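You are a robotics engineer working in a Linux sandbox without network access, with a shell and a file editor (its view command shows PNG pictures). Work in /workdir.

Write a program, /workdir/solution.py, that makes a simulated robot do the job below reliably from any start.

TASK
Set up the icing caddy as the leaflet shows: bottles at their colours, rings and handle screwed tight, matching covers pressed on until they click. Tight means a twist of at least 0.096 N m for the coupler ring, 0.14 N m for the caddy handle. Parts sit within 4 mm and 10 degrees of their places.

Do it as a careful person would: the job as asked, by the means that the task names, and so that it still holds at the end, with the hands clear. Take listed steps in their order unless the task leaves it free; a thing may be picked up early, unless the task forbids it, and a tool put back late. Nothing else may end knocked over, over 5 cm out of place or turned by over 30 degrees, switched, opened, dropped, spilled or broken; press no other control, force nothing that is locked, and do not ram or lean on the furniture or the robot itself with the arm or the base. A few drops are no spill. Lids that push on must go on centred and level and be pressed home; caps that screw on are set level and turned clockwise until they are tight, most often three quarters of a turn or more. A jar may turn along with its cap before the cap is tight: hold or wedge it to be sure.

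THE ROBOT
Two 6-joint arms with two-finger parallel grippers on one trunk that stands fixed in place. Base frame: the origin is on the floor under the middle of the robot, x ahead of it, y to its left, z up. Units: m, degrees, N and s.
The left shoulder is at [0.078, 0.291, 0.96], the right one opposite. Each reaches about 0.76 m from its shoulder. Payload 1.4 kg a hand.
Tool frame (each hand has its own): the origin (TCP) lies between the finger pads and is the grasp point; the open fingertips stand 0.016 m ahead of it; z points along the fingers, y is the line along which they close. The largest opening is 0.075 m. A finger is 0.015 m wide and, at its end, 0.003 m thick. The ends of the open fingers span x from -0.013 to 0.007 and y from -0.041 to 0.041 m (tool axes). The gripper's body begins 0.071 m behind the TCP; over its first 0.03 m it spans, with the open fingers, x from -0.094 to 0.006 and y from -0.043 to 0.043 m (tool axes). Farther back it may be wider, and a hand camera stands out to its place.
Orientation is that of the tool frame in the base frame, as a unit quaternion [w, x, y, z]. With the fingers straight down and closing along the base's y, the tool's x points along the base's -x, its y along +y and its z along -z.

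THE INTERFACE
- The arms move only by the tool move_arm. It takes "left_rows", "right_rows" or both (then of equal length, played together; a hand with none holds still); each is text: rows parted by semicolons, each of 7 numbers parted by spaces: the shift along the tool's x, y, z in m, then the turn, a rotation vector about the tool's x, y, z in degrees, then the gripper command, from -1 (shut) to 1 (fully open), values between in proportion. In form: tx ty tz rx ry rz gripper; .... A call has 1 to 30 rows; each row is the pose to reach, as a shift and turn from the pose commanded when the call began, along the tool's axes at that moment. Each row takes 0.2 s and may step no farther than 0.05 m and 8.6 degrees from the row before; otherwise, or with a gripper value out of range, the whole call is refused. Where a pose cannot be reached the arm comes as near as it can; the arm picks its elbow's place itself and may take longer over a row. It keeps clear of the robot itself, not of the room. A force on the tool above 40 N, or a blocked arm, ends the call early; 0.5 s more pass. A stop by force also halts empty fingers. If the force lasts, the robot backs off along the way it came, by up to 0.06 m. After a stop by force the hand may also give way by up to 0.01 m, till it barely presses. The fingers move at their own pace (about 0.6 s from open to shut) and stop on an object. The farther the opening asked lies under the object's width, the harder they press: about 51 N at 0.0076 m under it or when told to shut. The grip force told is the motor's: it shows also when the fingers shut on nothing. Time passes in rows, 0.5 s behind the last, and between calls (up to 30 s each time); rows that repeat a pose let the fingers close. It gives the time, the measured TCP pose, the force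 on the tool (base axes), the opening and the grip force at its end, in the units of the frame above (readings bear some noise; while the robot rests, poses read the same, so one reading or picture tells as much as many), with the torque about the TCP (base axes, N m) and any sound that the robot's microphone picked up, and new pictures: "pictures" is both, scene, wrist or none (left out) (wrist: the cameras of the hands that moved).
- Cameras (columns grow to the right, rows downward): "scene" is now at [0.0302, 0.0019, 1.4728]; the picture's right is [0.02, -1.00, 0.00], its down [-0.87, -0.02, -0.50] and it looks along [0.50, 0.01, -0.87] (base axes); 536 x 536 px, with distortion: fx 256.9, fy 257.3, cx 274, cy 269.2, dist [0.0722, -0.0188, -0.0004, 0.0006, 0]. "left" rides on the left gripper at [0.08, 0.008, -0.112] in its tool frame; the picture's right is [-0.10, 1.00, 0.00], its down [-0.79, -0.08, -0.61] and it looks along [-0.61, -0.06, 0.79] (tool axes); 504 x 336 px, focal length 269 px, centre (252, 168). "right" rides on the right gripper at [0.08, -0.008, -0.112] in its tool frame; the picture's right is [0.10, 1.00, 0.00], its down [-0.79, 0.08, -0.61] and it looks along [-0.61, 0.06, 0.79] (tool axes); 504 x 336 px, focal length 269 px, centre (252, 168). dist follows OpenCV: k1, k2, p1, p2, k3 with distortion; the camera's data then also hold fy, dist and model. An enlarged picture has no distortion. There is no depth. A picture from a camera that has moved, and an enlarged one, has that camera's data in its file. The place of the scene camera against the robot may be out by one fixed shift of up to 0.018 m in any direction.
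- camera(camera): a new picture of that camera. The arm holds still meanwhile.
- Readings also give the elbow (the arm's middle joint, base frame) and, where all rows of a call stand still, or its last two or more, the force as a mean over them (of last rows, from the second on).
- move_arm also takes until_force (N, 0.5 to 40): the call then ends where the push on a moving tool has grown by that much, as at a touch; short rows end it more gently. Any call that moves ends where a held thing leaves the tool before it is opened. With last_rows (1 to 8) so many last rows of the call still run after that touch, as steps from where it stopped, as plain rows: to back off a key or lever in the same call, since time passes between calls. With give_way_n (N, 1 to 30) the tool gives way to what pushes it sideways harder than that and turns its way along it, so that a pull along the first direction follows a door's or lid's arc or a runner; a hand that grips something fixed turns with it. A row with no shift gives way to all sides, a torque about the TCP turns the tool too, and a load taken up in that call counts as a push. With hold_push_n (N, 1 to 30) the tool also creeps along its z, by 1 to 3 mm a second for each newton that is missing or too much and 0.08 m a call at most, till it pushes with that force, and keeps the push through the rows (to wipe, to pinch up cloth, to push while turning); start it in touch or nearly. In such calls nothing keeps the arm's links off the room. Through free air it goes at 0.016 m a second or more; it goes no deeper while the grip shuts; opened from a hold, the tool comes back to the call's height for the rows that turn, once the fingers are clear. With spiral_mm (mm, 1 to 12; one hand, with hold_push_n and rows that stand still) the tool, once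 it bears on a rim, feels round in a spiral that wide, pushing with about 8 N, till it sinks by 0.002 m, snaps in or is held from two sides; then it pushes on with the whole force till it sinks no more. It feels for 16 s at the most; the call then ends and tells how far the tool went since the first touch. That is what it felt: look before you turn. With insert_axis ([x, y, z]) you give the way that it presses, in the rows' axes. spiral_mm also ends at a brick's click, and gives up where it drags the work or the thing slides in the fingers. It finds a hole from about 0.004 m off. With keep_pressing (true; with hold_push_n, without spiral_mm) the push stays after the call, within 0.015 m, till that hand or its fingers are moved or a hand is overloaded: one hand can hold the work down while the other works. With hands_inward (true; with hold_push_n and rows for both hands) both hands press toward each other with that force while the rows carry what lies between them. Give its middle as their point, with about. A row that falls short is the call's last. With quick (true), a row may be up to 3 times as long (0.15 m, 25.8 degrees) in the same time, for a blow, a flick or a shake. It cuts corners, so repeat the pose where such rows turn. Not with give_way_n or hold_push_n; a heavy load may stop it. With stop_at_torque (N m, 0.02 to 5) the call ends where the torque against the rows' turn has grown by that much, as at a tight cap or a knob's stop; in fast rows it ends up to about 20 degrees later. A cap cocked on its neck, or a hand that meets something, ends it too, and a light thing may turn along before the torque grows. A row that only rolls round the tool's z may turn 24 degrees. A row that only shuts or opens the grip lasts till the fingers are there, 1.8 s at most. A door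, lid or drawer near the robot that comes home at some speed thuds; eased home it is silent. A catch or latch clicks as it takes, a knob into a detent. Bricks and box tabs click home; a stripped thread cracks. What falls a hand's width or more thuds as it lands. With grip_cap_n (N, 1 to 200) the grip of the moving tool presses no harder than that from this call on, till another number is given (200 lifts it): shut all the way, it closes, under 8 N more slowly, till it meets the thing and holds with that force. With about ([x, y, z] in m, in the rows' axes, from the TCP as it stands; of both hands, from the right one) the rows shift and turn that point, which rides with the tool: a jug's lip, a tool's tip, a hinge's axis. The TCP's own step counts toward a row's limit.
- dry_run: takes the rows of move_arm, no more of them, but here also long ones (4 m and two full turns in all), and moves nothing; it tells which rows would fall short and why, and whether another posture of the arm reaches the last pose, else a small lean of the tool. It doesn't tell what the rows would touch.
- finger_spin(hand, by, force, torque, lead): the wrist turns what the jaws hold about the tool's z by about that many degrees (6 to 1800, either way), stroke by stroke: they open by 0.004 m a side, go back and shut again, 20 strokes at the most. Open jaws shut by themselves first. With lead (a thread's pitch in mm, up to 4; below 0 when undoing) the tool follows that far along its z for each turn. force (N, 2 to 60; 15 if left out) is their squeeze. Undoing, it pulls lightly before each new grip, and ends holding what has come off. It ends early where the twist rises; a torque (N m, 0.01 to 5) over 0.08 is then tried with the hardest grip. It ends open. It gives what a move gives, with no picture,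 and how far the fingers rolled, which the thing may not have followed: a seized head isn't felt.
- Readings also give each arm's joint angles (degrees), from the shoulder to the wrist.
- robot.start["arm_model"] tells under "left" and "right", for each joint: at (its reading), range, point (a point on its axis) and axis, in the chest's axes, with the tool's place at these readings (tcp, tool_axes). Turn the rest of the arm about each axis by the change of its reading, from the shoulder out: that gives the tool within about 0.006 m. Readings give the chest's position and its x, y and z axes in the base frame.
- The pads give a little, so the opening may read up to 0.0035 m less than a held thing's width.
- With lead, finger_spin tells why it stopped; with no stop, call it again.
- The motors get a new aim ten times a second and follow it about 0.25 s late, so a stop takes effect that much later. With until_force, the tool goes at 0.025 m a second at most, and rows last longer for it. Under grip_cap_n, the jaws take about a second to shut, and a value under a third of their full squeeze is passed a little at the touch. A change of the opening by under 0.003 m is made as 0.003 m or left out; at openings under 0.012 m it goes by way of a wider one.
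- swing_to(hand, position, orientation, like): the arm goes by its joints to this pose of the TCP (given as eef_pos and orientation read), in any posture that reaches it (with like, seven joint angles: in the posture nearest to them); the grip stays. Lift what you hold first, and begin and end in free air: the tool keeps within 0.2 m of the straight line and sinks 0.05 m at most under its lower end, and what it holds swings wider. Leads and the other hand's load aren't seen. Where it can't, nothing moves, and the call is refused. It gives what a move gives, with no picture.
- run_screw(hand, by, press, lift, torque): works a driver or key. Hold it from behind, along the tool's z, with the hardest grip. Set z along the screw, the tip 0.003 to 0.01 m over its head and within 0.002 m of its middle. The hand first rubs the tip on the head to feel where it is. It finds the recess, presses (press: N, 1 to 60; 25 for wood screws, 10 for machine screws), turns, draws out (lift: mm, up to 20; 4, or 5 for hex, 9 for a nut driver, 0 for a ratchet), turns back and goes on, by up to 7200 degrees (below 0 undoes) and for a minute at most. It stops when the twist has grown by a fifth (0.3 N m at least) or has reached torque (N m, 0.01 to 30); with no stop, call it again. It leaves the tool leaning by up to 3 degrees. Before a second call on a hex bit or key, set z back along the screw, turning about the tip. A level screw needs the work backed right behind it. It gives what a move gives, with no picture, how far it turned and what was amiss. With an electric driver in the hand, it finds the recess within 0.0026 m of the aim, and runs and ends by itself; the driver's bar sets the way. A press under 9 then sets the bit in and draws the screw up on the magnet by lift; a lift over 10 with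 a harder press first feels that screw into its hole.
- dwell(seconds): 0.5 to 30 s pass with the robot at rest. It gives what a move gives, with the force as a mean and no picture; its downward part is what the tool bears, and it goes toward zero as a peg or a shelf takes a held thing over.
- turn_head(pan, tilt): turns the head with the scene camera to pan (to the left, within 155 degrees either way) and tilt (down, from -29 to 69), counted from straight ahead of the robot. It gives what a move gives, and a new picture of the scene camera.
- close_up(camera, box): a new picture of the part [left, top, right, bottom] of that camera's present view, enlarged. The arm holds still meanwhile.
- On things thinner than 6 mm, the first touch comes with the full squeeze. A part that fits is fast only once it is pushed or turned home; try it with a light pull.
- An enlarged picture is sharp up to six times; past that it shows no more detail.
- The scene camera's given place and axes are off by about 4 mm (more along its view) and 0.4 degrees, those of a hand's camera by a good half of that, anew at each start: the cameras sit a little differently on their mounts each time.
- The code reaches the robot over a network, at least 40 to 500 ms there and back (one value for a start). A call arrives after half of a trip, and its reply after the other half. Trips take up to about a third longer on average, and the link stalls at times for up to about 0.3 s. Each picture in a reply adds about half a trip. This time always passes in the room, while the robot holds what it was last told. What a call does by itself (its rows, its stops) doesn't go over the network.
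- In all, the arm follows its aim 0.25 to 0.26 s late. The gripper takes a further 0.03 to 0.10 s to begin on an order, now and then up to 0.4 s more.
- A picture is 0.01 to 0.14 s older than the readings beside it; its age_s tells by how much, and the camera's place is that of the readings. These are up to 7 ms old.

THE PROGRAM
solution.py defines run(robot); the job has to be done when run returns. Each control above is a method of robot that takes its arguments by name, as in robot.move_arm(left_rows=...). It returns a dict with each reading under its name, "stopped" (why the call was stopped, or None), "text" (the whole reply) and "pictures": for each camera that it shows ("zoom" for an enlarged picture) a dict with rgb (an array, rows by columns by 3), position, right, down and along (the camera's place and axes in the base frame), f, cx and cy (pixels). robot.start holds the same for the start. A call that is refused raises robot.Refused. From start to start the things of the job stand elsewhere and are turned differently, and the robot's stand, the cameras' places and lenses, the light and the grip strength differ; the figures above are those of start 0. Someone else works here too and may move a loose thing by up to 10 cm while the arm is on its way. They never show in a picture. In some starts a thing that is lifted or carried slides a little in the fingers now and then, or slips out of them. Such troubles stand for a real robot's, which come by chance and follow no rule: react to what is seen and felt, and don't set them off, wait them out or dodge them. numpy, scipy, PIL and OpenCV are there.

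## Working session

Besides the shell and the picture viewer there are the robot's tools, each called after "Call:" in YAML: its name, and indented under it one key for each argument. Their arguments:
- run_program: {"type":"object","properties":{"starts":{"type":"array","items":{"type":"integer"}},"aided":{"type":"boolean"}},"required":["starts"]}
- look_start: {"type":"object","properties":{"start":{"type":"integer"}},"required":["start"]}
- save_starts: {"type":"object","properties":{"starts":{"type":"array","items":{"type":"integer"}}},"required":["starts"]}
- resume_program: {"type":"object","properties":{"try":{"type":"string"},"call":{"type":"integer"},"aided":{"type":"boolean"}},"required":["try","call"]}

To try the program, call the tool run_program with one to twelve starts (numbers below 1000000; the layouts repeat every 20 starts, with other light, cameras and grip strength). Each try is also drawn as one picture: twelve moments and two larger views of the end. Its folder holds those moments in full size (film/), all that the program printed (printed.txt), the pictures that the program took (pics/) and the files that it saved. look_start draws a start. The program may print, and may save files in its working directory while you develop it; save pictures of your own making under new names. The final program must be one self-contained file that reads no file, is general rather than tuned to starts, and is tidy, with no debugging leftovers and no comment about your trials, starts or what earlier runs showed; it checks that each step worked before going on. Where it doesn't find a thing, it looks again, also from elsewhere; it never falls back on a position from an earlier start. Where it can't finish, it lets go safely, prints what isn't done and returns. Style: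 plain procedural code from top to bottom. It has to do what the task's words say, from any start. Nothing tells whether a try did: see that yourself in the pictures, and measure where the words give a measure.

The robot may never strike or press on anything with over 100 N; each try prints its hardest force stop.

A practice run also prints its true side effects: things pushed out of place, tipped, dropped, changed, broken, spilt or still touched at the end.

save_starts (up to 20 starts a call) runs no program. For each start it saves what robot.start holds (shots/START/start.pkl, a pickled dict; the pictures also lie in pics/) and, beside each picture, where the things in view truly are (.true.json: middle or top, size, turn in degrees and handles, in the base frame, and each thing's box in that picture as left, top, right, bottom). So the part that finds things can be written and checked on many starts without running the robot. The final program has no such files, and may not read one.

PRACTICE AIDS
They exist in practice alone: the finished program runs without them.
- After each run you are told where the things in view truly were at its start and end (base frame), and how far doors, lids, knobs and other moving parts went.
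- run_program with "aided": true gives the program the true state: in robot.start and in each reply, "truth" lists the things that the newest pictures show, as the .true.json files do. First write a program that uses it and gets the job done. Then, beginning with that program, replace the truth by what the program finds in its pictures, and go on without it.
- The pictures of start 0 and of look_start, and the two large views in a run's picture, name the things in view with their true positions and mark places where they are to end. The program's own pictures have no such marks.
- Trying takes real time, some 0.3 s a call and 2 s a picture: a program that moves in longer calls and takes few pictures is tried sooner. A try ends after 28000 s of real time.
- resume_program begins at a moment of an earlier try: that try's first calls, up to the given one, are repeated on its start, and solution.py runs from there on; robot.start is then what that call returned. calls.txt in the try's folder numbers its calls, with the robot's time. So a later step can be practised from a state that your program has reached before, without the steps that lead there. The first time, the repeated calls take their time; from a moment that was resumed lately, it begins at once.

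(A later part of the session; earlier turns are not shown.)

Call:
resume_program:
  try: "018_start7"
  call: 384
  aided: true

```text
start 7: the program ran to its end; ended at 1031 s after 92 calls; force stops 0; side effects: none; picture: runs/020_start7/film.png
truly, at the start (base frame, m): red icing bottle middle [0.353, 0.148, 0.809], turned -90.0 degrees; icing tip middle [0.437, -0.131, 0.785], turned -6.0 degrees; yellow icing bottle middle [0.53, 0.26, 0.821], turned -90.0 degrees; icing tip middle [0.322, -0.203, 0.773], turned -29.0 degrees; green icing bottle middle [0.53, 0.18, 0.821], turned -90.0 degrees; icing tip middle [0.685, -0.211, 0.764], turned -67.0 degrees; blue icing bottle middle [0.345, 0.218, 0.809], turned -175.0 degrees; icing tip middle [0.415, -0.28, 0.785], turned -90.0 degrees; tip brush middle [0.53, 0.33, 0.82], turned -90.0 degrees; coupler ring middle [0.485, -0.1, 0.774], turned -90.0 degrees; red tip cover middle [0.555, -0.22, 0.786], turned -90.0 degrees; coupler ring middle [0.485, -0.16, 0.774], turned -90.0 degrees; yellow tip cover middle [0.607, -0.125, 0.781], turned 0.0 degrees; coupler ring middle [0.44, -0.219, 0.774], turned 159.0 degrees; green tip cover middle [0.555, -0.28, 0.786], turned -90.0 degrees; coupler ring middle [0.485, -0.28, 0.774], turned -90.0 degrees
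truly, at the end (base frame, m): red icing bottle middle [0.518, 0.072, 0.829], turned -92.0 degrees; icing tip middle [0.437, -0.131, 0.785], turned -6.0 degrees; yellow icing bottle middle [0.517, -0.013, 0.829], turned -90.0 degrees; green icing bottle middle [0.432, 0.073, 0.829], turned 180.0 degrees; icing tip middle [0.685, -0.211, 0.764], turned -67.0 degrees; blue icing bottle middle [0.432, -0.013, 0.829], turned 180.0 degrees; icing tip middle [0.415, -0.28, 0.785], turned -90.0 degrees; tip brush middle [0.407, 0.03, 0.828], turned -121.0 degrees; coupler ring middle [0.485, -0.1, 0.774], turned -90.0 degrees; red tip cover middle [0.518, 0.072, 0.899], turned -44.0 degrees; coupler ring middle [0.485, -0.16, 0.774], turned -90.0 degrees; yellow tip cover middle [0.607, -0.124, 0.781], turned 0.0 degrees; coupler ring middle [0.499, -0.224, 0.774], turned 158.0 degrees; green tip cover middle [0.555, -0.28, 0.786], turned -90.0 degrees; coupler ring middle [0.518, 0.072, 0.87], turned 0.0 degrees; blue tip cover middle [0.555, -0.16, 0.786], turned -90.0 degrees

[58]   lower 0.0 1.5 [-0.6   0.67  0.94] [-0.02  0.01  0.01]
[59]   held 0.83 53 1 [ 0.04  0.08 -0.08] [-0.05  0.15  0.1 ]
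[59]   seat 0.75 63 [-0.21 -2.38 -0.34] [0.05 0.03 0.  ]
[60]   lower 0.9 4 [-1.78  0.79 -0.32] [0.01 0.05 0.01]
[60] force [-0.7, -1.0, 3.9] clicks 0
[61]   lower -0.3 7 [-1.47 -0.27 -1.4 ] [ 0.03  0.   -0.01]
[61] force [0.9, 1.9, 6.5] clicks 0
[62]   lower -1.4 10 [-1.4  -0.51 -2.99] [0.02 0.01 0.01]
[62] force [-1.8, -2.2, 9.6] clicks 0
[63]   lower -3.0 13 [-3.59 -0.3  -4.82] [ 0.02  0.03 -0.01]
[63] force [-0.6, -0.6, 13.1] clicks 0
  [64] heard snap
[64]   lower -4.8 16 [-4.37 -0.46 -6.79] [0.02 0.09 0.02]
[64] force [-0.7, -0.4, 16.5] clicks 0
[65]   lower -6.8 19 [ -6.15  -1.46 -10.2 ] [0.06 0.06 0.01]
[65] force [-2.7, -1.1, 19.0] clicks 0
[66]   lower -10.2 22 [ -6.56  -1.67 -12.81] [0.  0.1 0. ]
[66] force [-0.1, -1.3, 22.1] clicks 0
[67]   lower -12.8 0 [ 1.72  2.83 -0.13] [-0.05  0.05  0.  ]
[68]   held 0.81 36 1 [ 0.35  0.02 -0.46] [-0.02  0.76  0.04]
[68]   seat 0.73 61 [ 0.43 -1.32 -0.03] [ 0.   -0.02  0.  ]
[68]    TRUTH [('red icing bottle', [0.518, 0.073, 0.83], -92.0, 0), ('icing tip', [0.518, 0.073, 0.893], 3.0, 0), ('red tip cover', [0.518, 0.073, 0.899], -43.0, 0), ('coupler ring', [0.518, 0.073, 0.87], -1.0, 0)]
=== CHECKPOINT 454 handle None t 992
[76] PLAN handle left -60 8.8 1 [-17.  -1. 163.  -5.  61. -24.] [  53.   40.   83.   44.  149. -103.]
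  [78] STOP None ['left hand out of reach, approached as far as the arm can']
[78] TROUBLE the left arm was stopped on its way
=== CHECKPOINT 462 handle None t 1007
[83] PLAN handle left -60 8.8 1 [-17.  -1. 163.  -5.  61. -24.] [  53.   40.   83.   44.  149. -103.]
  [85] STOP None ['left hand out of reach, approached as far as the arm can']
[85] TROUBLE the left arm was stopped on its way
=== CHECKPOINT 469 handle None t 1019
[90] PLAN handle left -60 8.8 1 [-17.  -1. 163.  -5.  61. -24.] [  53.   40.   83.   44.  149. -103.]
  [92] STOP None ['left hand out of reach, approached as far as the arm can']
[92] TROUBLE the left arm was stopped on its way
Traceback (most recent call last):
  File "solution.py", line 1486, in run
    try: _run(logged)
         ~~~~^^^^^^^^
  File "solution.py", line 1453, in run
    handle_test()
    ~~~~~~~~~~~^^
  File "solution.py", line 1436, in handle_test
    part, leg, seat, goal = fit_part('handle', None)
    ^^^^^^^^^^^^^^^^^^^^^
TypeError: cannot unpack non-iterable NoneType object

real time 381 robot 374 calls 93 sim 1031.2
```

```bash
cd /workdir && ls my my/src runs && wc -l my/src/*.py
```

```text
my:
a.png
a2.py
build.sh
dbg.py
dev.py
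e1.py
e2.py
e3.py
e4.py
kin0.py
kin1.py
lib0.py
list.py
mont.py
resume.py
shapefit.py
src
src_ctx3
t.py
t2.py
t3.py
t_find.py
t_plan.py
v0.py
v1.py
views.pkl
x1.py
x2.py
x3.py
x4.py

my/src:
a_head.py
b_shapes.py
c_kit.py
d_vision.py
e_arm.py
f_room.py
g_look.py
h_find.py
i_plan.py
j_hand.py
k_job.py

runs:
002_start1
003_start1
004_start0
004_start10
004_start2
004_start3
004_start4
004_start5
004_start6
004_start7
004_start8
004_start9
005_start1
005_start8
006_start1
007_start15
008_start15
009_start15
010_start1
010_start18
011_start18
012_start0
012_start1
012_start10
012_start11
012_start12
012_start14
012_start15
012_start16
012_start2
012_start3
012_start6
012_start8
013_start19
013_start7
014_start1
014_start8
015_start1
016_start7
017_start7
018_start7
019_start7
020_start7
   81 my/src/a_head.py
   68 my/src/b_shapes.py
   49 my/src/c_kit.py
  164 my/src/d_vision.py
  201 my/src/e_arm.py
  118 my/src/f_room.py
  109 my/src/g_look.py
  177 my/src/h_find.py
  134 my/src/i_plan.py
  237 my/src/j_hand.py
   63 my/src/k_job.py
 1401 total
```

```bash
cd /workdir && cat my/src/a_head.py my/src/b_shapes.py my/src/c_kit.py
```

```text
"""Sets up the icing caddy: brush, bottles, tips, rings, covers and handle, in the leaflet's order.

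All poses are 4 x 4 matrices in metres. The world frame is the base frame as the head camera sees it.
A part's frame lies in the middle of its foot with z along its axis; the caddy's lies in the middle of its top.
"""
import functools
from types import SimpleNamespace as Record

import cv2
import numpy as np
from scipy.optimize import least_squares, linear_sum_assignment
from scipy.sparse.csgraph import dijkstra
from scipy.spatial import ConvexHull
from scipy.spatial.transform import Rotation

MM = 0.001
DEG = np.pi / 180
UP = np.array([0.0, 0.0, 1.0])
SIDES = {"left": 1, "right": -1}

state = Record()


class Trouble(Exception):
    """A step did not work; the caller looks again and tries anew."""


# ---------------------------------------------------------------- poses

def pose(position=(0, 0, 0), axes=np.eye(3)):
    position, axes = np.asarray(position, float), np.asarray(axes, float)
    out = np.zeros(np.broadcast_shapes(position.shape[:-1], axes.shape[:-2]) + (4, 4))
    out[..., :3, :3], out[..., :3, 3], out[..., 3, 3] = axes, position, 1
    return out


def turn(vector):
    vector = np.array(vector, float)
    return Rotation.from_rotvec(vector.reshape(-1, 3)).as_matrix().reshape(vector.shape + (3,))


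def turn_vector(axes):
    return Rotation.from_matrix(axes).as_rotvec()


def inverse(frame):
    return np.linalg.inv(frame)


def apply(frame, points):
    return np.asarray(points) @ np.swapaxes(frame[..., :3, :3], -1, -2) + (
        frame[:3, 3] if frame.ndim == 2 else frame[..., None, :3, 3])


def shifted(frame, shift):
    return pose(shift) @ frame


def turned(frame, vector, pivot):
    axes = turn(vector)
    return pose(pivot - axes @ pivot, axes) @ frame


def unit(vector):
    return vector / (np.linalg.norm(vector, axis=-1, keepdims=True) + 1e-12)


def norm(vector):
    return np.linalg.norm(vector, axis=-1)


def between(a, b):
    """The shortest turn that lays direction a on direction b."""
    axis = np.cross(a, b)
    return unit(axis) * np.arctan2(norm(axis), a @ b)


def tilt_of(frame):
    return np.arccos(np.clip(frame[2, 2], -1, 1))


# ---------------------------------------------------------------- shapes

def sections(rows, count, stretch):
    """Cross-sections (height, half width[, corner radius]) in mm, as rings of points."""
    angle = (np.arange(count) + 0.5) * 2 * np.pi / count
    cos, sin = np.cos(angle), np.sin(angle)
    rings = []
    for row in rows:
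        height, half, corner = row[0], row[1], row[-1]
        rings.append(np.column_stack([np.sign(cos) * (half - corner) + corner * cos,
                                      np.sign(sin) * (half - corner + stretch) + corner * sin,
                                      np.full(count, height)]))
    return np.array(rings) * MM


def strokes(start, end, first, second, sharp, spacing):
    """Samples of straight edges: point, direction, the normals of the two faces, sharpness."""
    length = norm(end - start)
    count = np.maximum(np.round(length / spacing), 1).astype(int)
    edge = np.repeat(np.arange(len(start)), count)
    share = (np.arange(len(edge)) - (np.cumsum(count) - count)[edge] + 0.5) / count[edge]
    table = np.column_stack([start, unit(end - start), first, second, sharp])[edge]
    table[:, :3] += (end - start)[edge] * share[:, None]
    return table[length[edge] > 0.2 * MM]


def loft_edges(rows, stretch, spacing):
    rings = sections(rows, 12 if rows[0][-1] < 1 < rows[0][1] else 40 if rows[0][1] > 6 else 20, stretch)
    following = np.roll(rings, -1, axis=1)
    faces = unit(np.cross(following[1:] - rings[:-1], rings[1:] - following[:-1]))
    caps = np.concatenate([np.broadcast_to(-UP, faces[:1].shape), faces, np.broadcast_to(UP, faces[:1].shape)])
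    tables = []
    for edge in ((rings, following, caps[:-1], caps[1:]),
                 (rings[:-1], rings[1:], np.roll(faces, 1, axis=1), faces)):
        start, end, first, second = (part.reshape(-1, 3) for part in edge)
        tables.append(strokes(start, end, first, second, (first * second).sum(1) < 0.6, spacing))
    return np.vstack(tables)


def mark(height, facing, half, corner=None, centre=(0, 0), stretch=0, spacing=2 * MM):
    """An outline on a level face: the rim of a hole or of a label."""
    count = 4 if corner == 0 else max(16, 4 * int(half * 0.8))
    ring = sections([(height, half, half if corner is None else corner)], count, stretch)[0]
    ring += np.array([*centre, 0]) * MM
    normal = np.tile(UP * facing, (count, 1))
    return strokes(ring, np.roll(ring, -1, axis=0), normal, normal, np.ones(count), spacing)


def hull_planes(points):
    planes = ConvexHull(points).equations
    return planes[np.unique(planes.round(4), axis=0, return_index=True)[1]]


def solid(lofts, marks=(), stretch=0, spacing=2 * MM):
    """A shape made of convex lofts: edges for the cameras, planes and skin points for clearance."""
    edges = np.vstack([loft_edges(rows, stretch, spacing) for rows in lofts] + list(marks))
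    pieces = [sections(rows, 12, stretch).reshape(-1, 3) for rows in lofts]
    skin = edges[np.unique(np.round(edges[:, :3] / (9 * MM)), axis=0, return_index=True)[1], :3]
    low, high = edges[:, 2].min(), edges[:, 2].max()
    middle = np.array([0, 0, (low + high) / 2])
    return Record(edges=edges, pieces=pieces, hulls=[hull_planes(piece) for piece in pieces], skin=skin,
                  corners=np.vstack(pieces), height=high, middle=middle, size=norm(edges[:, :3] - middle).max())


def box(half_x, half_y, low, high, marks=(), spacing=4 * MM):
    return solid([[(low, half_x, 0.1), (high, half_x, 0.1)]], marks, half_y - half_x, spacing)


# ---------------------------------------------------------------- the kit and the gripper (sizes in mm)

SOCKETS = np.array([[42, 42, 0], [42, -42, 0], [-42, 42, 0], [-42, -42, 0]]) * MM
LABELS = SOCKETS * [75 / 42, 1, 0]
BRUSH_HOLE = np.array([-68, 0, 0]) * MM
CADDY_HEIGHT, TRAY_HEIGHT = 32.3 * MM, 12 * MM

CADDY = solid([[(-32.3, 85, 0.1), (0, 85, 0.1)]],
              [mark(0, 1, 23.15, 0, socket[:2] / MM, spacing=4 * MM) for socket in SOCKETS]
              + [mark(0, 1, 6.5, 0, label[:2] / MM, 15.5, 4 * MM) for label in LABELS]
              + [mark(0, 1, 7.25, None, BRUSH_HOLE[:2] / MM, spacing=4 * MM)], spacing=5 * MM)
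CADDY.edges = CADDY.edges[CADDY.edges[:, 2] > -0.1 * MM]
TRAY = box(120, 339.5, -12, 0, spacing=3 * MM)
HOLDER, PEG = box(14.5, 14.5, 0, 20), solid([[(0, 3.3), (14, 3.3)]])
HOLDER_PLACE, PEG_PLACE = np.array([[30, 300, 0], [-75, 300, 0]]) * MM
LEAFLET = box(1.5, 210, 0, 300, spacing=8 * MM)

SHAPES = {
    "brush": solid([[(0, 4.8), (74, 4.8)], [(74, 4.8), (81, 5.5), (109, 0.5)]]),
    "bottle": solid([[(0, 19.4, 4.6), (1.3, 20.35, 5.6), (75.3, 20.35, 5.6), (85.8, 14.3, 11.1)], [(85.8, 14.4), (99.7, 14.4)],
                     [(99.7, 9.6), (107.8, 9.6), (110.7, 6.5)]], [mark(110.7, 1, 4.9)]),
    "tip": solid([[(1.6, 11.9), (13.3, 11.9), (37.9, 3.9)]],
                 [mark(1.6, 1, 13.8), mark(37.9, 1, 3.4), mark(0, -1, 13.8), mark(0, -1, 10.5)]),
    "ring": solid([[(0, 18.8), (15.4, 18.8), (16.5, 17.8)]], [mark(16.5, 1, 17.8), mark(16.5, 1, 12.35), mark(0, -1, 15)]),
    "cover": solid([[(0, 15.5), (37, 15.5), (40, 13.5)]], [mark(40, 1, 13.5), mark(0, -1, 13.5)]),
    "handle": solid([[(0, 7.45), (134.4, 7.45)], [(134.4, 7.45), (142.7, 15.25), (158, 15.25), (160.4, 14.3), (162, 11.7)]]),
}


def block(rows, spacing):
    """A convex piece of the gripper from rows (z, x from, x to, y from, y to): its planes and its skin."""
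    rows = np.array(rows, float)
    counts = np.ceil([np.ptp(rows[:, 1:3]), np.ptp(rows[:, 3:]), np.ptp(rows[:, 0])] / np.float64(spacing))
    share = np.stack(np.meshgrid(*(np.linspace(0, 1, int(count) + 1) for count in counts)), -1).reshape(-1, 3)
    share = share[(share % 1 == 0).any(1)]
    z, x0, x1, y0, y1 = (rows[0] + share[:, 2:] * (rows[1] - rows[0])).T
    skin = np.column_stack([x0 + share[:, 0] * (x1 - x0), y0 + share[:, 1] * (y1 - y0), z]) * MM
    return Record(planes=hull_planes(skin), skin=skin)


FINGER = [block([(16, -6, 7, 0, 3), (-15, -33, 7, 0, 6)], 6),
          block([(-15, -33, 7, 0, 6), (-48, -70, 7, 0, 18)], 11),
          block([(-48, -70, 7, 0, 18), (-58, -98, 7, 0, 24)], 14),
          block([(-58, -98, 7, 0, 28), (-80, -98, 7, 0, 28)], 22)]
PALM = [block([(-65, -98, 7, -47, 47), (-100, -98, 7, -47, 47)], 13),
        block([(-100, -76, -12, -31, 31), (-205, -76, -12, -31, 31)], 21),
        block([(-121, -12, 78, -14, 14), (-133, -12, 78, -14, 14)], 14),
        block([(-108, 73, 107, -22, 22), (-142, 73, 107, -22, 22)], 15)]
CAMERA_PLACE = np.array([85, 0, -120]) * MM
```

```bash
cd /workdir && cat my/src/d_vision.py my/src/e_arm.py
```

```text
# ---------------------------------------------------------------- pictures and edge fitting

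def project(picture, points):
    local = (points - picture.pose[:3, 3]) @ picture.pose[:3, :3]
    return local[..., :2] / np.maximum(local[..., 2:], 1e-3) * picture.f + picture.centre


def inside(picture, pixels, border=3):
    height, width = picture.lab.shape[:2]
    return (pixels > border).all(-1) & (pixels < [width - border, height - border]).all(-1)


def sample(image, pixels):
    grid = pixels.reshape(-1, pixels.shape[-2], 2).astype(np.float32) - 0.5
    values = cv2.remap(image, grid, None, cv2.INTER_LINEAR, borderMode=cv2.BORDER_REPLICATE)
    return values.reshape(pixels.shape[:-1] + image.shape[2:])


def make_picture(data, frame, camera, blockers):
    rgb = cv2.GaussianBlur(data["rgb"].astype(np.float32) / 255, (0, 0), 0.7)
    return Record(rgb=rgb, lab=cv2.cvtColor(rgb, cv2.COLOR_RGB2Lab), pose=frame, f=data["f"],
                  centre=np.array([data["cx"], data["cy"]]), camera=camera, blockers=blockers)


def placed(hulls, frame):
    return [planes @ inverse(frame) for planes in hulls]


def hidden(hulls, eye, points, slack=0.4 * MM):
    """Which points lie behind or in one of the convex hulls, seen from the eye."""
    out = np.zeros(len(points), bool)
    for planes in hulls:
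        far = points @ planes[:, :3].T + planes[:, 3] + slack
        near = planes[:, :3] @ eye + planes[:, 3] + slack
        share = near / (near - far + 1e-12)
        enter = np.where(near > 0, share, 0).max(1)
        leave = np.where(far > 0, share, 1).min(1)
        out |= (enter < leave) & ~((near > 0) & (far > 0)).any(1)
    return out


def outline(shape, frame, eye):
    """The edge samples of a shape that face the eye, in the shape's frame."""
    eye = apply(inverse(frame), eye)
    edges = shape.edges
    first, second = (((eye - edges[:, :3]) * edges[:, k:k + 3]).sum(1) > 0 for k in (6, 9))
    edges = edges[(first != second) | (first & (edges[:, 12] > 0))]
    return edges[~hidden(shape.hulls, eye, edges[:, :3])]


def visible_edges(picture, shape, frame, others):
    """Points of the outline that the picture shows, with their pixels and the normals there."""
    eye = picture.pose[:3, 3]
    edges = outline(shape, frame, eye)
    points = apply(frame, edges[:, :3])
    pixels = project(picture, points)
    along = project(picture, points + edges[:, 3:6] @ frame[:3, :3].T * MM) - pixels
    keep = inside(picture, pixels) & (norm(along) > 0.25 * picture.f * MM / norm(points - eye))
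    keep[keep] = ~hidden(picture.blockers + list(others), eye, points[keep], -0.3 * MM)
    cells = np.round(pixels[keep] * norm(points[0] - eye) / picture.f / (1.5 * MM)) @ [1, 1j]
    keep = np.flatnonzero(keep)[np.unique(cells, return_index=True)[1]]
    return edges[keep, :3], pixels[keep], unit(along[keep])[:, ::-1] * [1, -1]


def find_edges(picture, pixels, normals, reach):
    """Along each normal, the offset in pixels to the likeliest colour edge, and that edge's strength."""
    steps = np.arange(-np.ceil(reach) - 1, np.ceil(reach) + 1.1, 0.5)
    lines = pixels[:, None] + steps[:, None] * normals[:, None]
    across = normals[:, None, ::-1] * [1, -1]
    profile = sum(sample(picture.lab, lines + k * across) for k in (-1.5, 0, 1.5)) / 3
    slope = norm(profile[:, 2:] - profile[:, :-2])
    before, here, after = slope[:, :-2], slope[:, 1:-1], slope[:, 2:]
    merit = ((here >= before) & (here > after)) * here / (here + 3) * np.exp(-0.5 * (steps[2:-2] / reach) ** 2)
    row, best = np.arange(len(pixels)), merit.argmax(1)
    before, here, after = before[row, best], here[row, best], after[row, best]
    offset = steps[2:-2][best] + 0.25 * (before - after) / np.minimum(before - 2 * here + after, -1e-6)
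    return np.clip(offset, -reach - 1, reach + 1), np.where(merit[row, best] > 0, here, 0)


def edge_terms(picture, shape, frame, pivot, reach, others):
    """Normal equations for a shift of the shape and a turn about the pivot, and how well its edges lie."""
    local, pixels, normals = visible_edges(picture, shape, frame, others)
    if len(local) < 6:
        return np.zeros((6, 6)), np.zeros(6), np.zeros(0)
    points = apply(frame, local)
    depth = (points - picture.pose[:3, 3]) @ picture.pose[:3, 2]
    scale = picture.f / np.median(depth)
    reach = max(reach * scale, 1.5)
    offset, strength = find_edges(picture, pixels, normals, reach)
    slant = -((pixels - picture.centre) * normals).sum(1)
    push = np.column_stack([normals * picture.f, slant]) / depth[:, None] @ picture.pose[:3, :3].T
    rows = np.column_stack([push, np.cross(points - pivot, push)])
    trust = np.clip((strength - 0.5) / 1.5, 0, 1)
    spread = max(reach / 3, 0.5)
    weight = trust / (1 + (offset / spread) ** 2) / (2 * spread) ** 2
    support = strength / (strength + 1.5) * np.exp(-0.5 * (offset / max(0.5 * MM * scale, 0.7)) ** 2)
    return rows.T @ (rows * weight[:, None]), rows.T @ (offset * weight), support


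def doubt(shift, tilt, axes=np.eye(3)):
    """Covariance of a pose from standard deviations in mm and degrees along the given axes."""
    deviation = np.r_[np.broadcast_to(shift, 3) * MM, np.broadcast_to(tilt, 3) * DEG]
    basis = np.kron(np.eye(2), axes)
    return basis @ np.diag(deviation ** 2) @ basis.T


def fit(pictures, shape, frame, prior, reach=4 * MM, others=(), pivot=None, start=None):
    """Moves the shape from the expected frame, within the prior, till its edges lie on those in the pictures."""
    pivot = apply(frame, shape.middle) if pivot is None else pivot
    anchor = apply(inverse(frame), pivot)
    stiffness = np.linalg.inv(prior)
    current = frame if start is None else start
    while True:
        centre = apply(current, anchor)
        change = np.r_[centre - pivot, turn_vector(current[:3, :3] @ frame[:3, :3].T)]
        terms = [edge_terms(picture, shape, current, centre, reach, others) for picture in pictures]
        information = sum(term[0] for term in terms)
        if reach < 0.45 * MM:
            break
        step = np.linalg.solve(information + stiffness, sum(term[1] for term in terms) - stiffness @ change)
        current = shifted(turned(current, step[3:], centre), step[:3])
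        reach *= 0.75
    support = np.concatenate([term[2] for term in terms])
    return Record(pose=current, pivot=centre, information=information, count=len(support),
                  support=support.sum() / (len(support) + 3), doubt=np.linalg.inv(information + stiffness))


def onto_level(picture, pixels, height):
    """Where the rays through the pixels meet a level plane."""
    rays = np.concatenate([(pixels - picture.centre) / picture.f, np.ones_like(pixels[..., :1])], -1)
    rays = rays @ picture.pose[:3, :3].T
    return picture.pose[:3, 3] + rays * (height - picture.pose[2, 3]) / np.minimum(rays[..., 2:], -1e-3)


def edge_field(picture, blur):
    """Edge directions at twice their angle, so that light to dark and dark to light count alike."""
    gx, gy = (cv2.Sobel(picture.lab, cv2.CV_32F, *order, scale=1 / 8) for order in ((1, 0), (0, 1)))
    field = np.dstack([(gx * gx - gy * gy).sum(2), 2 * (gx * gy).sum(2)])
    return cv2.GaussianBlur(field / ((gx * gx + gy * gy).sum(2, keepdims=True) + 1.5 ** 2), (0, 0), blur)


def scan(picture, field, shape, frame, radius, others=()):
    """Slides the shape's outline over the picture: how well it lies at best, and the frame shifted there."""
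    pixels, normals = visible_edges(picture, shape, frame, others)[1:]
    if len(pixels) < 12:
        return 0.0, frame
    corner = pixels.min(0).astype(int)
    column, row = (pixels - corner).astype(int).T
    stamp = np.zeros((row.max() + 1, column.max() + 1, 2), np.float32)
    np.add.at(stamp, (row, column), np.column_stack([normals[:, 0] ** 2 - normals[:, 1] ** 2, 2 * normals.prod(1)]))
    middle = apply(frame, shape.middle)
    slide = int(radius * picture.f / norm(middle - picture.pose[:3, 3])) + 1
    crop = np.float32([[1, 0, slide - corner[0]], [0, 1, slide - corner[1]]])
    window = cv2.warpAffine(field, crop, (stamp.shape[1] + 2 * slide, stamp.shape[0] + 2 * slide), None, cv2.INTER_NEAREST)
    _, score, _, peak = cv2.minMaxLoc(cv2.matchTemplate(window, stamp, cv2.TM_CCORR))
    found = onto_level(picture, project(picture, middle) + np.array(peak) - slide, middle[2])
    return score / (len(pixels) + 5), shifted(frame, found - middle)


def best_scans(picture, shape, frames, radius, count, blur=1.5, others=()):
    field = edge_field(picture, blur)
    results = sorted((scan(picture, field, shape, frame, radius, others) for frame in frames), key=lambda r: -r[0])
    return [frame for _, frame in results[:count]]

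# ---------------------------------------------------------------- arm kinematics

JOINT_RANGE = np.array([[-148, -88, 2, -88, 2, -118], [173, 118, 175, 88, 178, 118]]) * DEG
UPPER_ARM, FOREARM, FOREARM_BEND, WRIST = 0.264, np.hypot(0.245, 0.06), np.arctan2(0.06, 0.245), 0.074
TOOL_LENGTH, TOOL_OFFSET, SHOULDER_OFFSET = 0.1663, 0.044, 0.02
STIFFNESS = np.array([80, 80, 80, 10, 10, 10])

# The error model: joint offsets, sag by lever, the hand camera's place and axes, the shoulder's place.
MODEL_DOUBT = np.r_[[3 * DEG] * 6, [1 * DEG] * 6, [2 * MM] * 3, [0.3 * DEG] * 3, [15 * MM] * 3]


def in_plane(swing, angle):
    """The direction that leans from the vertical by an angle, in the arm's plane."""
    return np.stack([np.cos(swing) * np.sin(angle), np.sin(swing) * np.sin(angle), np.cos(angle)], -1)


def links(sign, joints):
    """Shoulder, elbow, the forearm's end and the tool's pose at these joint angles."""
    q = np.moveaxis(joints, -1, 0)
    swing, bend = -sign * q[0], q[1] + q[2] + q[3]
    lean, roll = sign * (q[4][..., None] - np.pi / 2), -sign * q[5][..., None]
    shoulder = np.array([0.06, 0.3 * sign, 0.96]) + SHOULDER_OFFSET * in_plane(swing, np.pi / 2 + 0 * swing)
    elbow = shoulder + UPPER_ARM * in_plane(swing, q[1])
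    end = elbow + FOREARM * in_plane(swing, q[1] + q[2] - FOREARM_BEND)
    ahead, back = in_plane(swing, bend), in_plane(swing, bend + np.pi / 2)
    z = ahead * np.cos(lean) + np.cross(ahead, back) * np.sin(lean)
    x = back * np.cos(roll) + np.cross(z, back) * np.sin(roll)
    tip = end + WRIST * ahead + TOOL_LENGTH * z + TOOL_OFFSET * x
    return shoulder, elbow, end, pose(tip, np.stack([x, np.cross(z, x), z], -1))


def forward(sign, joints):
    return links(sign, joints)[3]


def solve(sign, tool, offsets=0):
    """Joint angles for tool poses, and how far they stay from the joints' ends (below zero: out of reach)."""
    x, z = tool[..., :3, 0], tool[..., :3, 2]
    wrist = tool[..., :3, 3] - TOOL_LENGTH * z - TOOL_OFFSET * x - [0.06, 0.3 * sign, 0.96]
    swing = np.arctan2(wrist[..., 1], wrist[..., 0])
    outward = z[..., 0] * np.cos(swing) + z[..., 1] * np.sin(swing)
    lean = np.arcsin(np.clip(z[..., 1] * np.cos(swing) - z[..., 0] * np.sin(swing), -1, 1))
    bend = np.pi - np.arctan2(outward, -z[..., 2])
    out = norm(wrist[..., :2]) - SHOULDER_OFFSET - WRIST * np.sin(bend)
    rise = wrist[..., 2] - WRIST * np.cos(bend)
    stretch = (out ** 2 + rise ** 2 - UPPER_ARM ** 2 - FOREARM ** 2) / (2 * UPPER_ARM * FOREARM)
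    fold = np.arccos(np.clip(stretch, -1, 1))
    lift = np.arctan2(out, rise) - np.arctan2(FOREARM * np.sin(fold), UPPER_ARM + FOREARM * np.cos(fold))
    back = in_plane(swing, bend + np.pi / 2)
    roll = np.arctan2((x * np.cross(z, back)).sum(-1), (x * back).sum(-1))
    joints = np.stack([-sign * swing, lift, fold + FOREARM_BEND, bend - lift - fold - FOREARM_BEND,
                       np.pi / 2 + sign * lean, -sign * roll], -1)
    motors = joints - offsets
    margin = np.minimum(motors - JOINT_RANGE[0], JOINT_RANGE[1] - motors).min(-1)
    return joints, np.minimum(margin, np.where(stretch < 1, (motors[..., 2] - FOREARM_BEND) / 2 - 4 * DEG, -stretch))


def jacobian(sign, joints):
    """How the tool's point (rows 0 to 2) and axes (rows 3 to 5) move with each joint."""
    here, there = forward(sign, joints)[..., None, :, :], forward(sign, joints[..., None, :] + 1e-5 * np.eye(6))
    spin = np.cross(here[..., :3, :3], there[..., :3, :3], axis=-2).sum(-1) / 2
    return np.swapaxes(np.concatenate([(there - here)[..., :3, 3], spin], -1), -1, -2) / 1e-5


def joint_error(sign, joints, model):
    return model[:6] + model[6:12] * jacobian(sign, joints)[..., 2, :]


def true_tool(sign, motors, model):
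    return shifted(forward(sign, motors + joint_error(sign, motors, model)), model[18:])


def true_camera(arm, motors, model):
    return true_tool(arm.sign, motors, model) @ arm.mount @ pose(model[12:15], turn(model[15:18]))


def tool_of(arm):
    return true_tool(arm.sign, arm.motors, arm.model)


def joints_for(arm, tool):
    return solve(arm.sign, shifted(tool, -arm.model[18:]), arm.model[:6])


def joints_of(arm):
    return joints_for(arm, tool_of(arm))[0]


def hand_axes(azimuth, tilt):
    """The fingers lean toward the azimuth by the tilt and close along a level line; the camera hangs below."""
    z, x = in_plane(azimuth, np.pi - tilt), in_plane(azimuth, 1.5 * np.pi - tilt)
    return np.stack([x, np.cross(z, x), z], -1)


# ---------------------------------------------------------------- orders to the robot

# A tremor of the aims keeps the joints from sticking; faded out, it leaves them in the middle of their friction.
TREMOR = np.array([1, 1, -1, -1, 1, 1])
FADE = np.r_[np.linspace(2.2, 0.8, 12), 0]
WEIGHTS = {"bottle": 0.6, "handle": 0.25}


def camera_pose(data):
    axes = np.column_stack([data["right"], data["down"], data["along"]])
    return pose(data["position"], Rotation.from_matrix(axes).as_matrix())


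def read_motors(reply, side):
    """The joint readings, made finer by the tool's position, which is given with more digits."""
    motors = np.delete(reply[side + "_joint angles"], 2) * DEG
    slope = jacobian(SIDES[side], motors)[:3]
    rest = reply[side + "_eef_pos"] - forward(SIDES[side], motors)[:3, 3]
    return motors + slope.T @ np.linalg.solve(slope @ slope.T + 0.05 ** 2 * np.eye(3), rest)


def make_arm(start, side):
    motors, lens, width = read_motors(start, side), start["pictures"][side], start[side + "_gripper_width"]
    return Record(side=side, sign=SIDES[side], motors=motors, aim=motors, model=np.zeros(21), lens=lens,
                  mount=inverse(forward(SIDES[side], motors)) @ camera_pose(lens), opening=width, width=width,
                  held=None, push=np.zeros(3), trim=np.zeros(3), retreat=None)


def send(arm, aims, **options):
    """Plays up to 30 joint aims as rows of move_arm. Tells whether all of them ran."""
    steps = inverse(forward(arm.sign, arm.aim)) @ forward(arm.sign, aims)
    rows = np.column_stack([steps[:, :3, 3], turn_vector(steps[:, :3, :3]) / DEG,
                            np.full(len(aims), np.clip(arm.opening / 0.0375 - 1, -1, 1))])
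    text = ";".join(" ".join(f"{value:.5f}" for value in row) for row in rows)
    reply = state.robot.move_arm(**{arm.side + "_rows": text}, **options)
    cut_short = bool(reply["stopped"]) or any("out of reach" in key for key in reply)
    arm.motors, arm.width = read_motors(reply, arm.side), reply[arm.side + "_gripper_width"]
    arm.torque = np.array(reply[arm.side + "_ft_torque"])
    arm.aim = arm.motors if cut_short else aims[-1]
    state.clicks += reply["text"].count("click")
    return not cut_short


def subdivide(sign, aims, pace):
    """Puts rows between the aims so that no step is longer than the pace allows (1 is the robot's limit)."""
    rows = []
    for start, end in zip(aims[:-1], aims[1:]):
        tools = forward(sign, np.linspace(start, end, 9))
        shift = norm(np.diff(tools[:, :3, 3], axis=0)).max() / 0.05
        spin = norm(turn_vector(tools[1:, :3, :3] @ np.swapaxes(tools[:-1, :3, :3], 1, 2))).max() / (8.6 * DEG)
        rows += list(np.linspace(start, end, int(8 * max(shift, spin) / pace) + 2)[1:])
    return np.array(rows)


def follow(arm, path, push=(0, 0, 0), fade=True, **options):
    """Takes the arm through true joint angles, a row each, while its push on the work grows to the given one."""
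    slopes = jacobian(arm.sign, path)
    errors = joint_error(arm.sign, path - joint_error(arm.sign, path - arm.model[:6], arm.model), arm.model)
    forces = np.linspace(arm.push, push, len(path) + 1)[1:] + UP * WEIGHTS.get(arm.held and arm.held.kind, 0)
    aims = path - errors + (forces[:, None] @ slopes[:, :3])[:, 0] / STIFFNESS
    friction = (np.array([0.33, 0.25, 0.7, 0.6, 0.45, 0.33]) + 1.5 * abs(slopes[:, 2]) * np.eye(6)[1]) * DEG
    lead = np.clip(np.diff(np.vstack([joints_of(arm), path]), axis=0) / friction, -1, 1)
    beat = (-1) ** np.arange(len(path) + len(FADE))[:, None] * TREMOR
    rows = aims + friction * (lead + 1.5 * (1 - abs(lead)) * beat[:len(path)])
    arm.push = np.array(push, float)
    for first in range(0, len(path), 16):
        last = min(first + 16, len(path)) - 1
        if fade and last == len(path) - 1:
            ending = aims[last] + friction[last] * FADE[:, None] * beat[len(path):]
        else:
            ending = aims[last] + friction[last] * lead[last]
        batch = subdivide(arm.sign, np.vstack([arm.aim, rows[first:last + 1], ending]), 0.97)
        if not all(send(arm, batch[k:k + 30], **options) for k in range(0, len(batch), 30)):
            arm.push = np.zeros(3)
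            return False
    return True


def line(start, end, step):
    """Tool poses on the straight way from one pose to another."""
    spin = turn_vector(end[:3, :3] @ start[:3, :3].T)
    count = int(max(norm(end[:3, 3] - start[:3, 3]), norm(spin) * 0.2) / step) + 1
    share = np.arange(1, count + 1)[:, None] / count
    return pose(start[:3, 3] + share * (end[:3, 3] - start[:3, 3]), turn(share * spin) @ start[:3, :3])


def trace(arm, tools, **options):
    joints, margin = joints_for(arm, shifted(tools, arm.trim))
    if margin.min() < -3 * DEG:
        raise Trouble("a move is out of reach")
    if not follow(arm, joints, **options):
        raise Trouble(f"the {arm.side} hand was stopped")


def glide(arm, tool, step=6 * MM, **options):
    trace(arm, line(tool_of(arm), tool, step), **options)


def reach(arm, tool, within=1 * MM):
    """Glides to a pose in free air and trims the aim by what is left over."""
    for _ in range(3):
        glide(arm, tool)
        rest = (tool - tool_of(arm))[:3, 3]
        arm.trim = np.clip(arm.trim + 0.6 * rest, -4 * MM, 4 * MM)
        if norm(rest) < within:
            break
    say("  reach", _, -rest / MM, round(norm(turn_vector(tool_of(arm)[:3, :3] @ tool[:3, :3].T)) / DEG, 2))
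```

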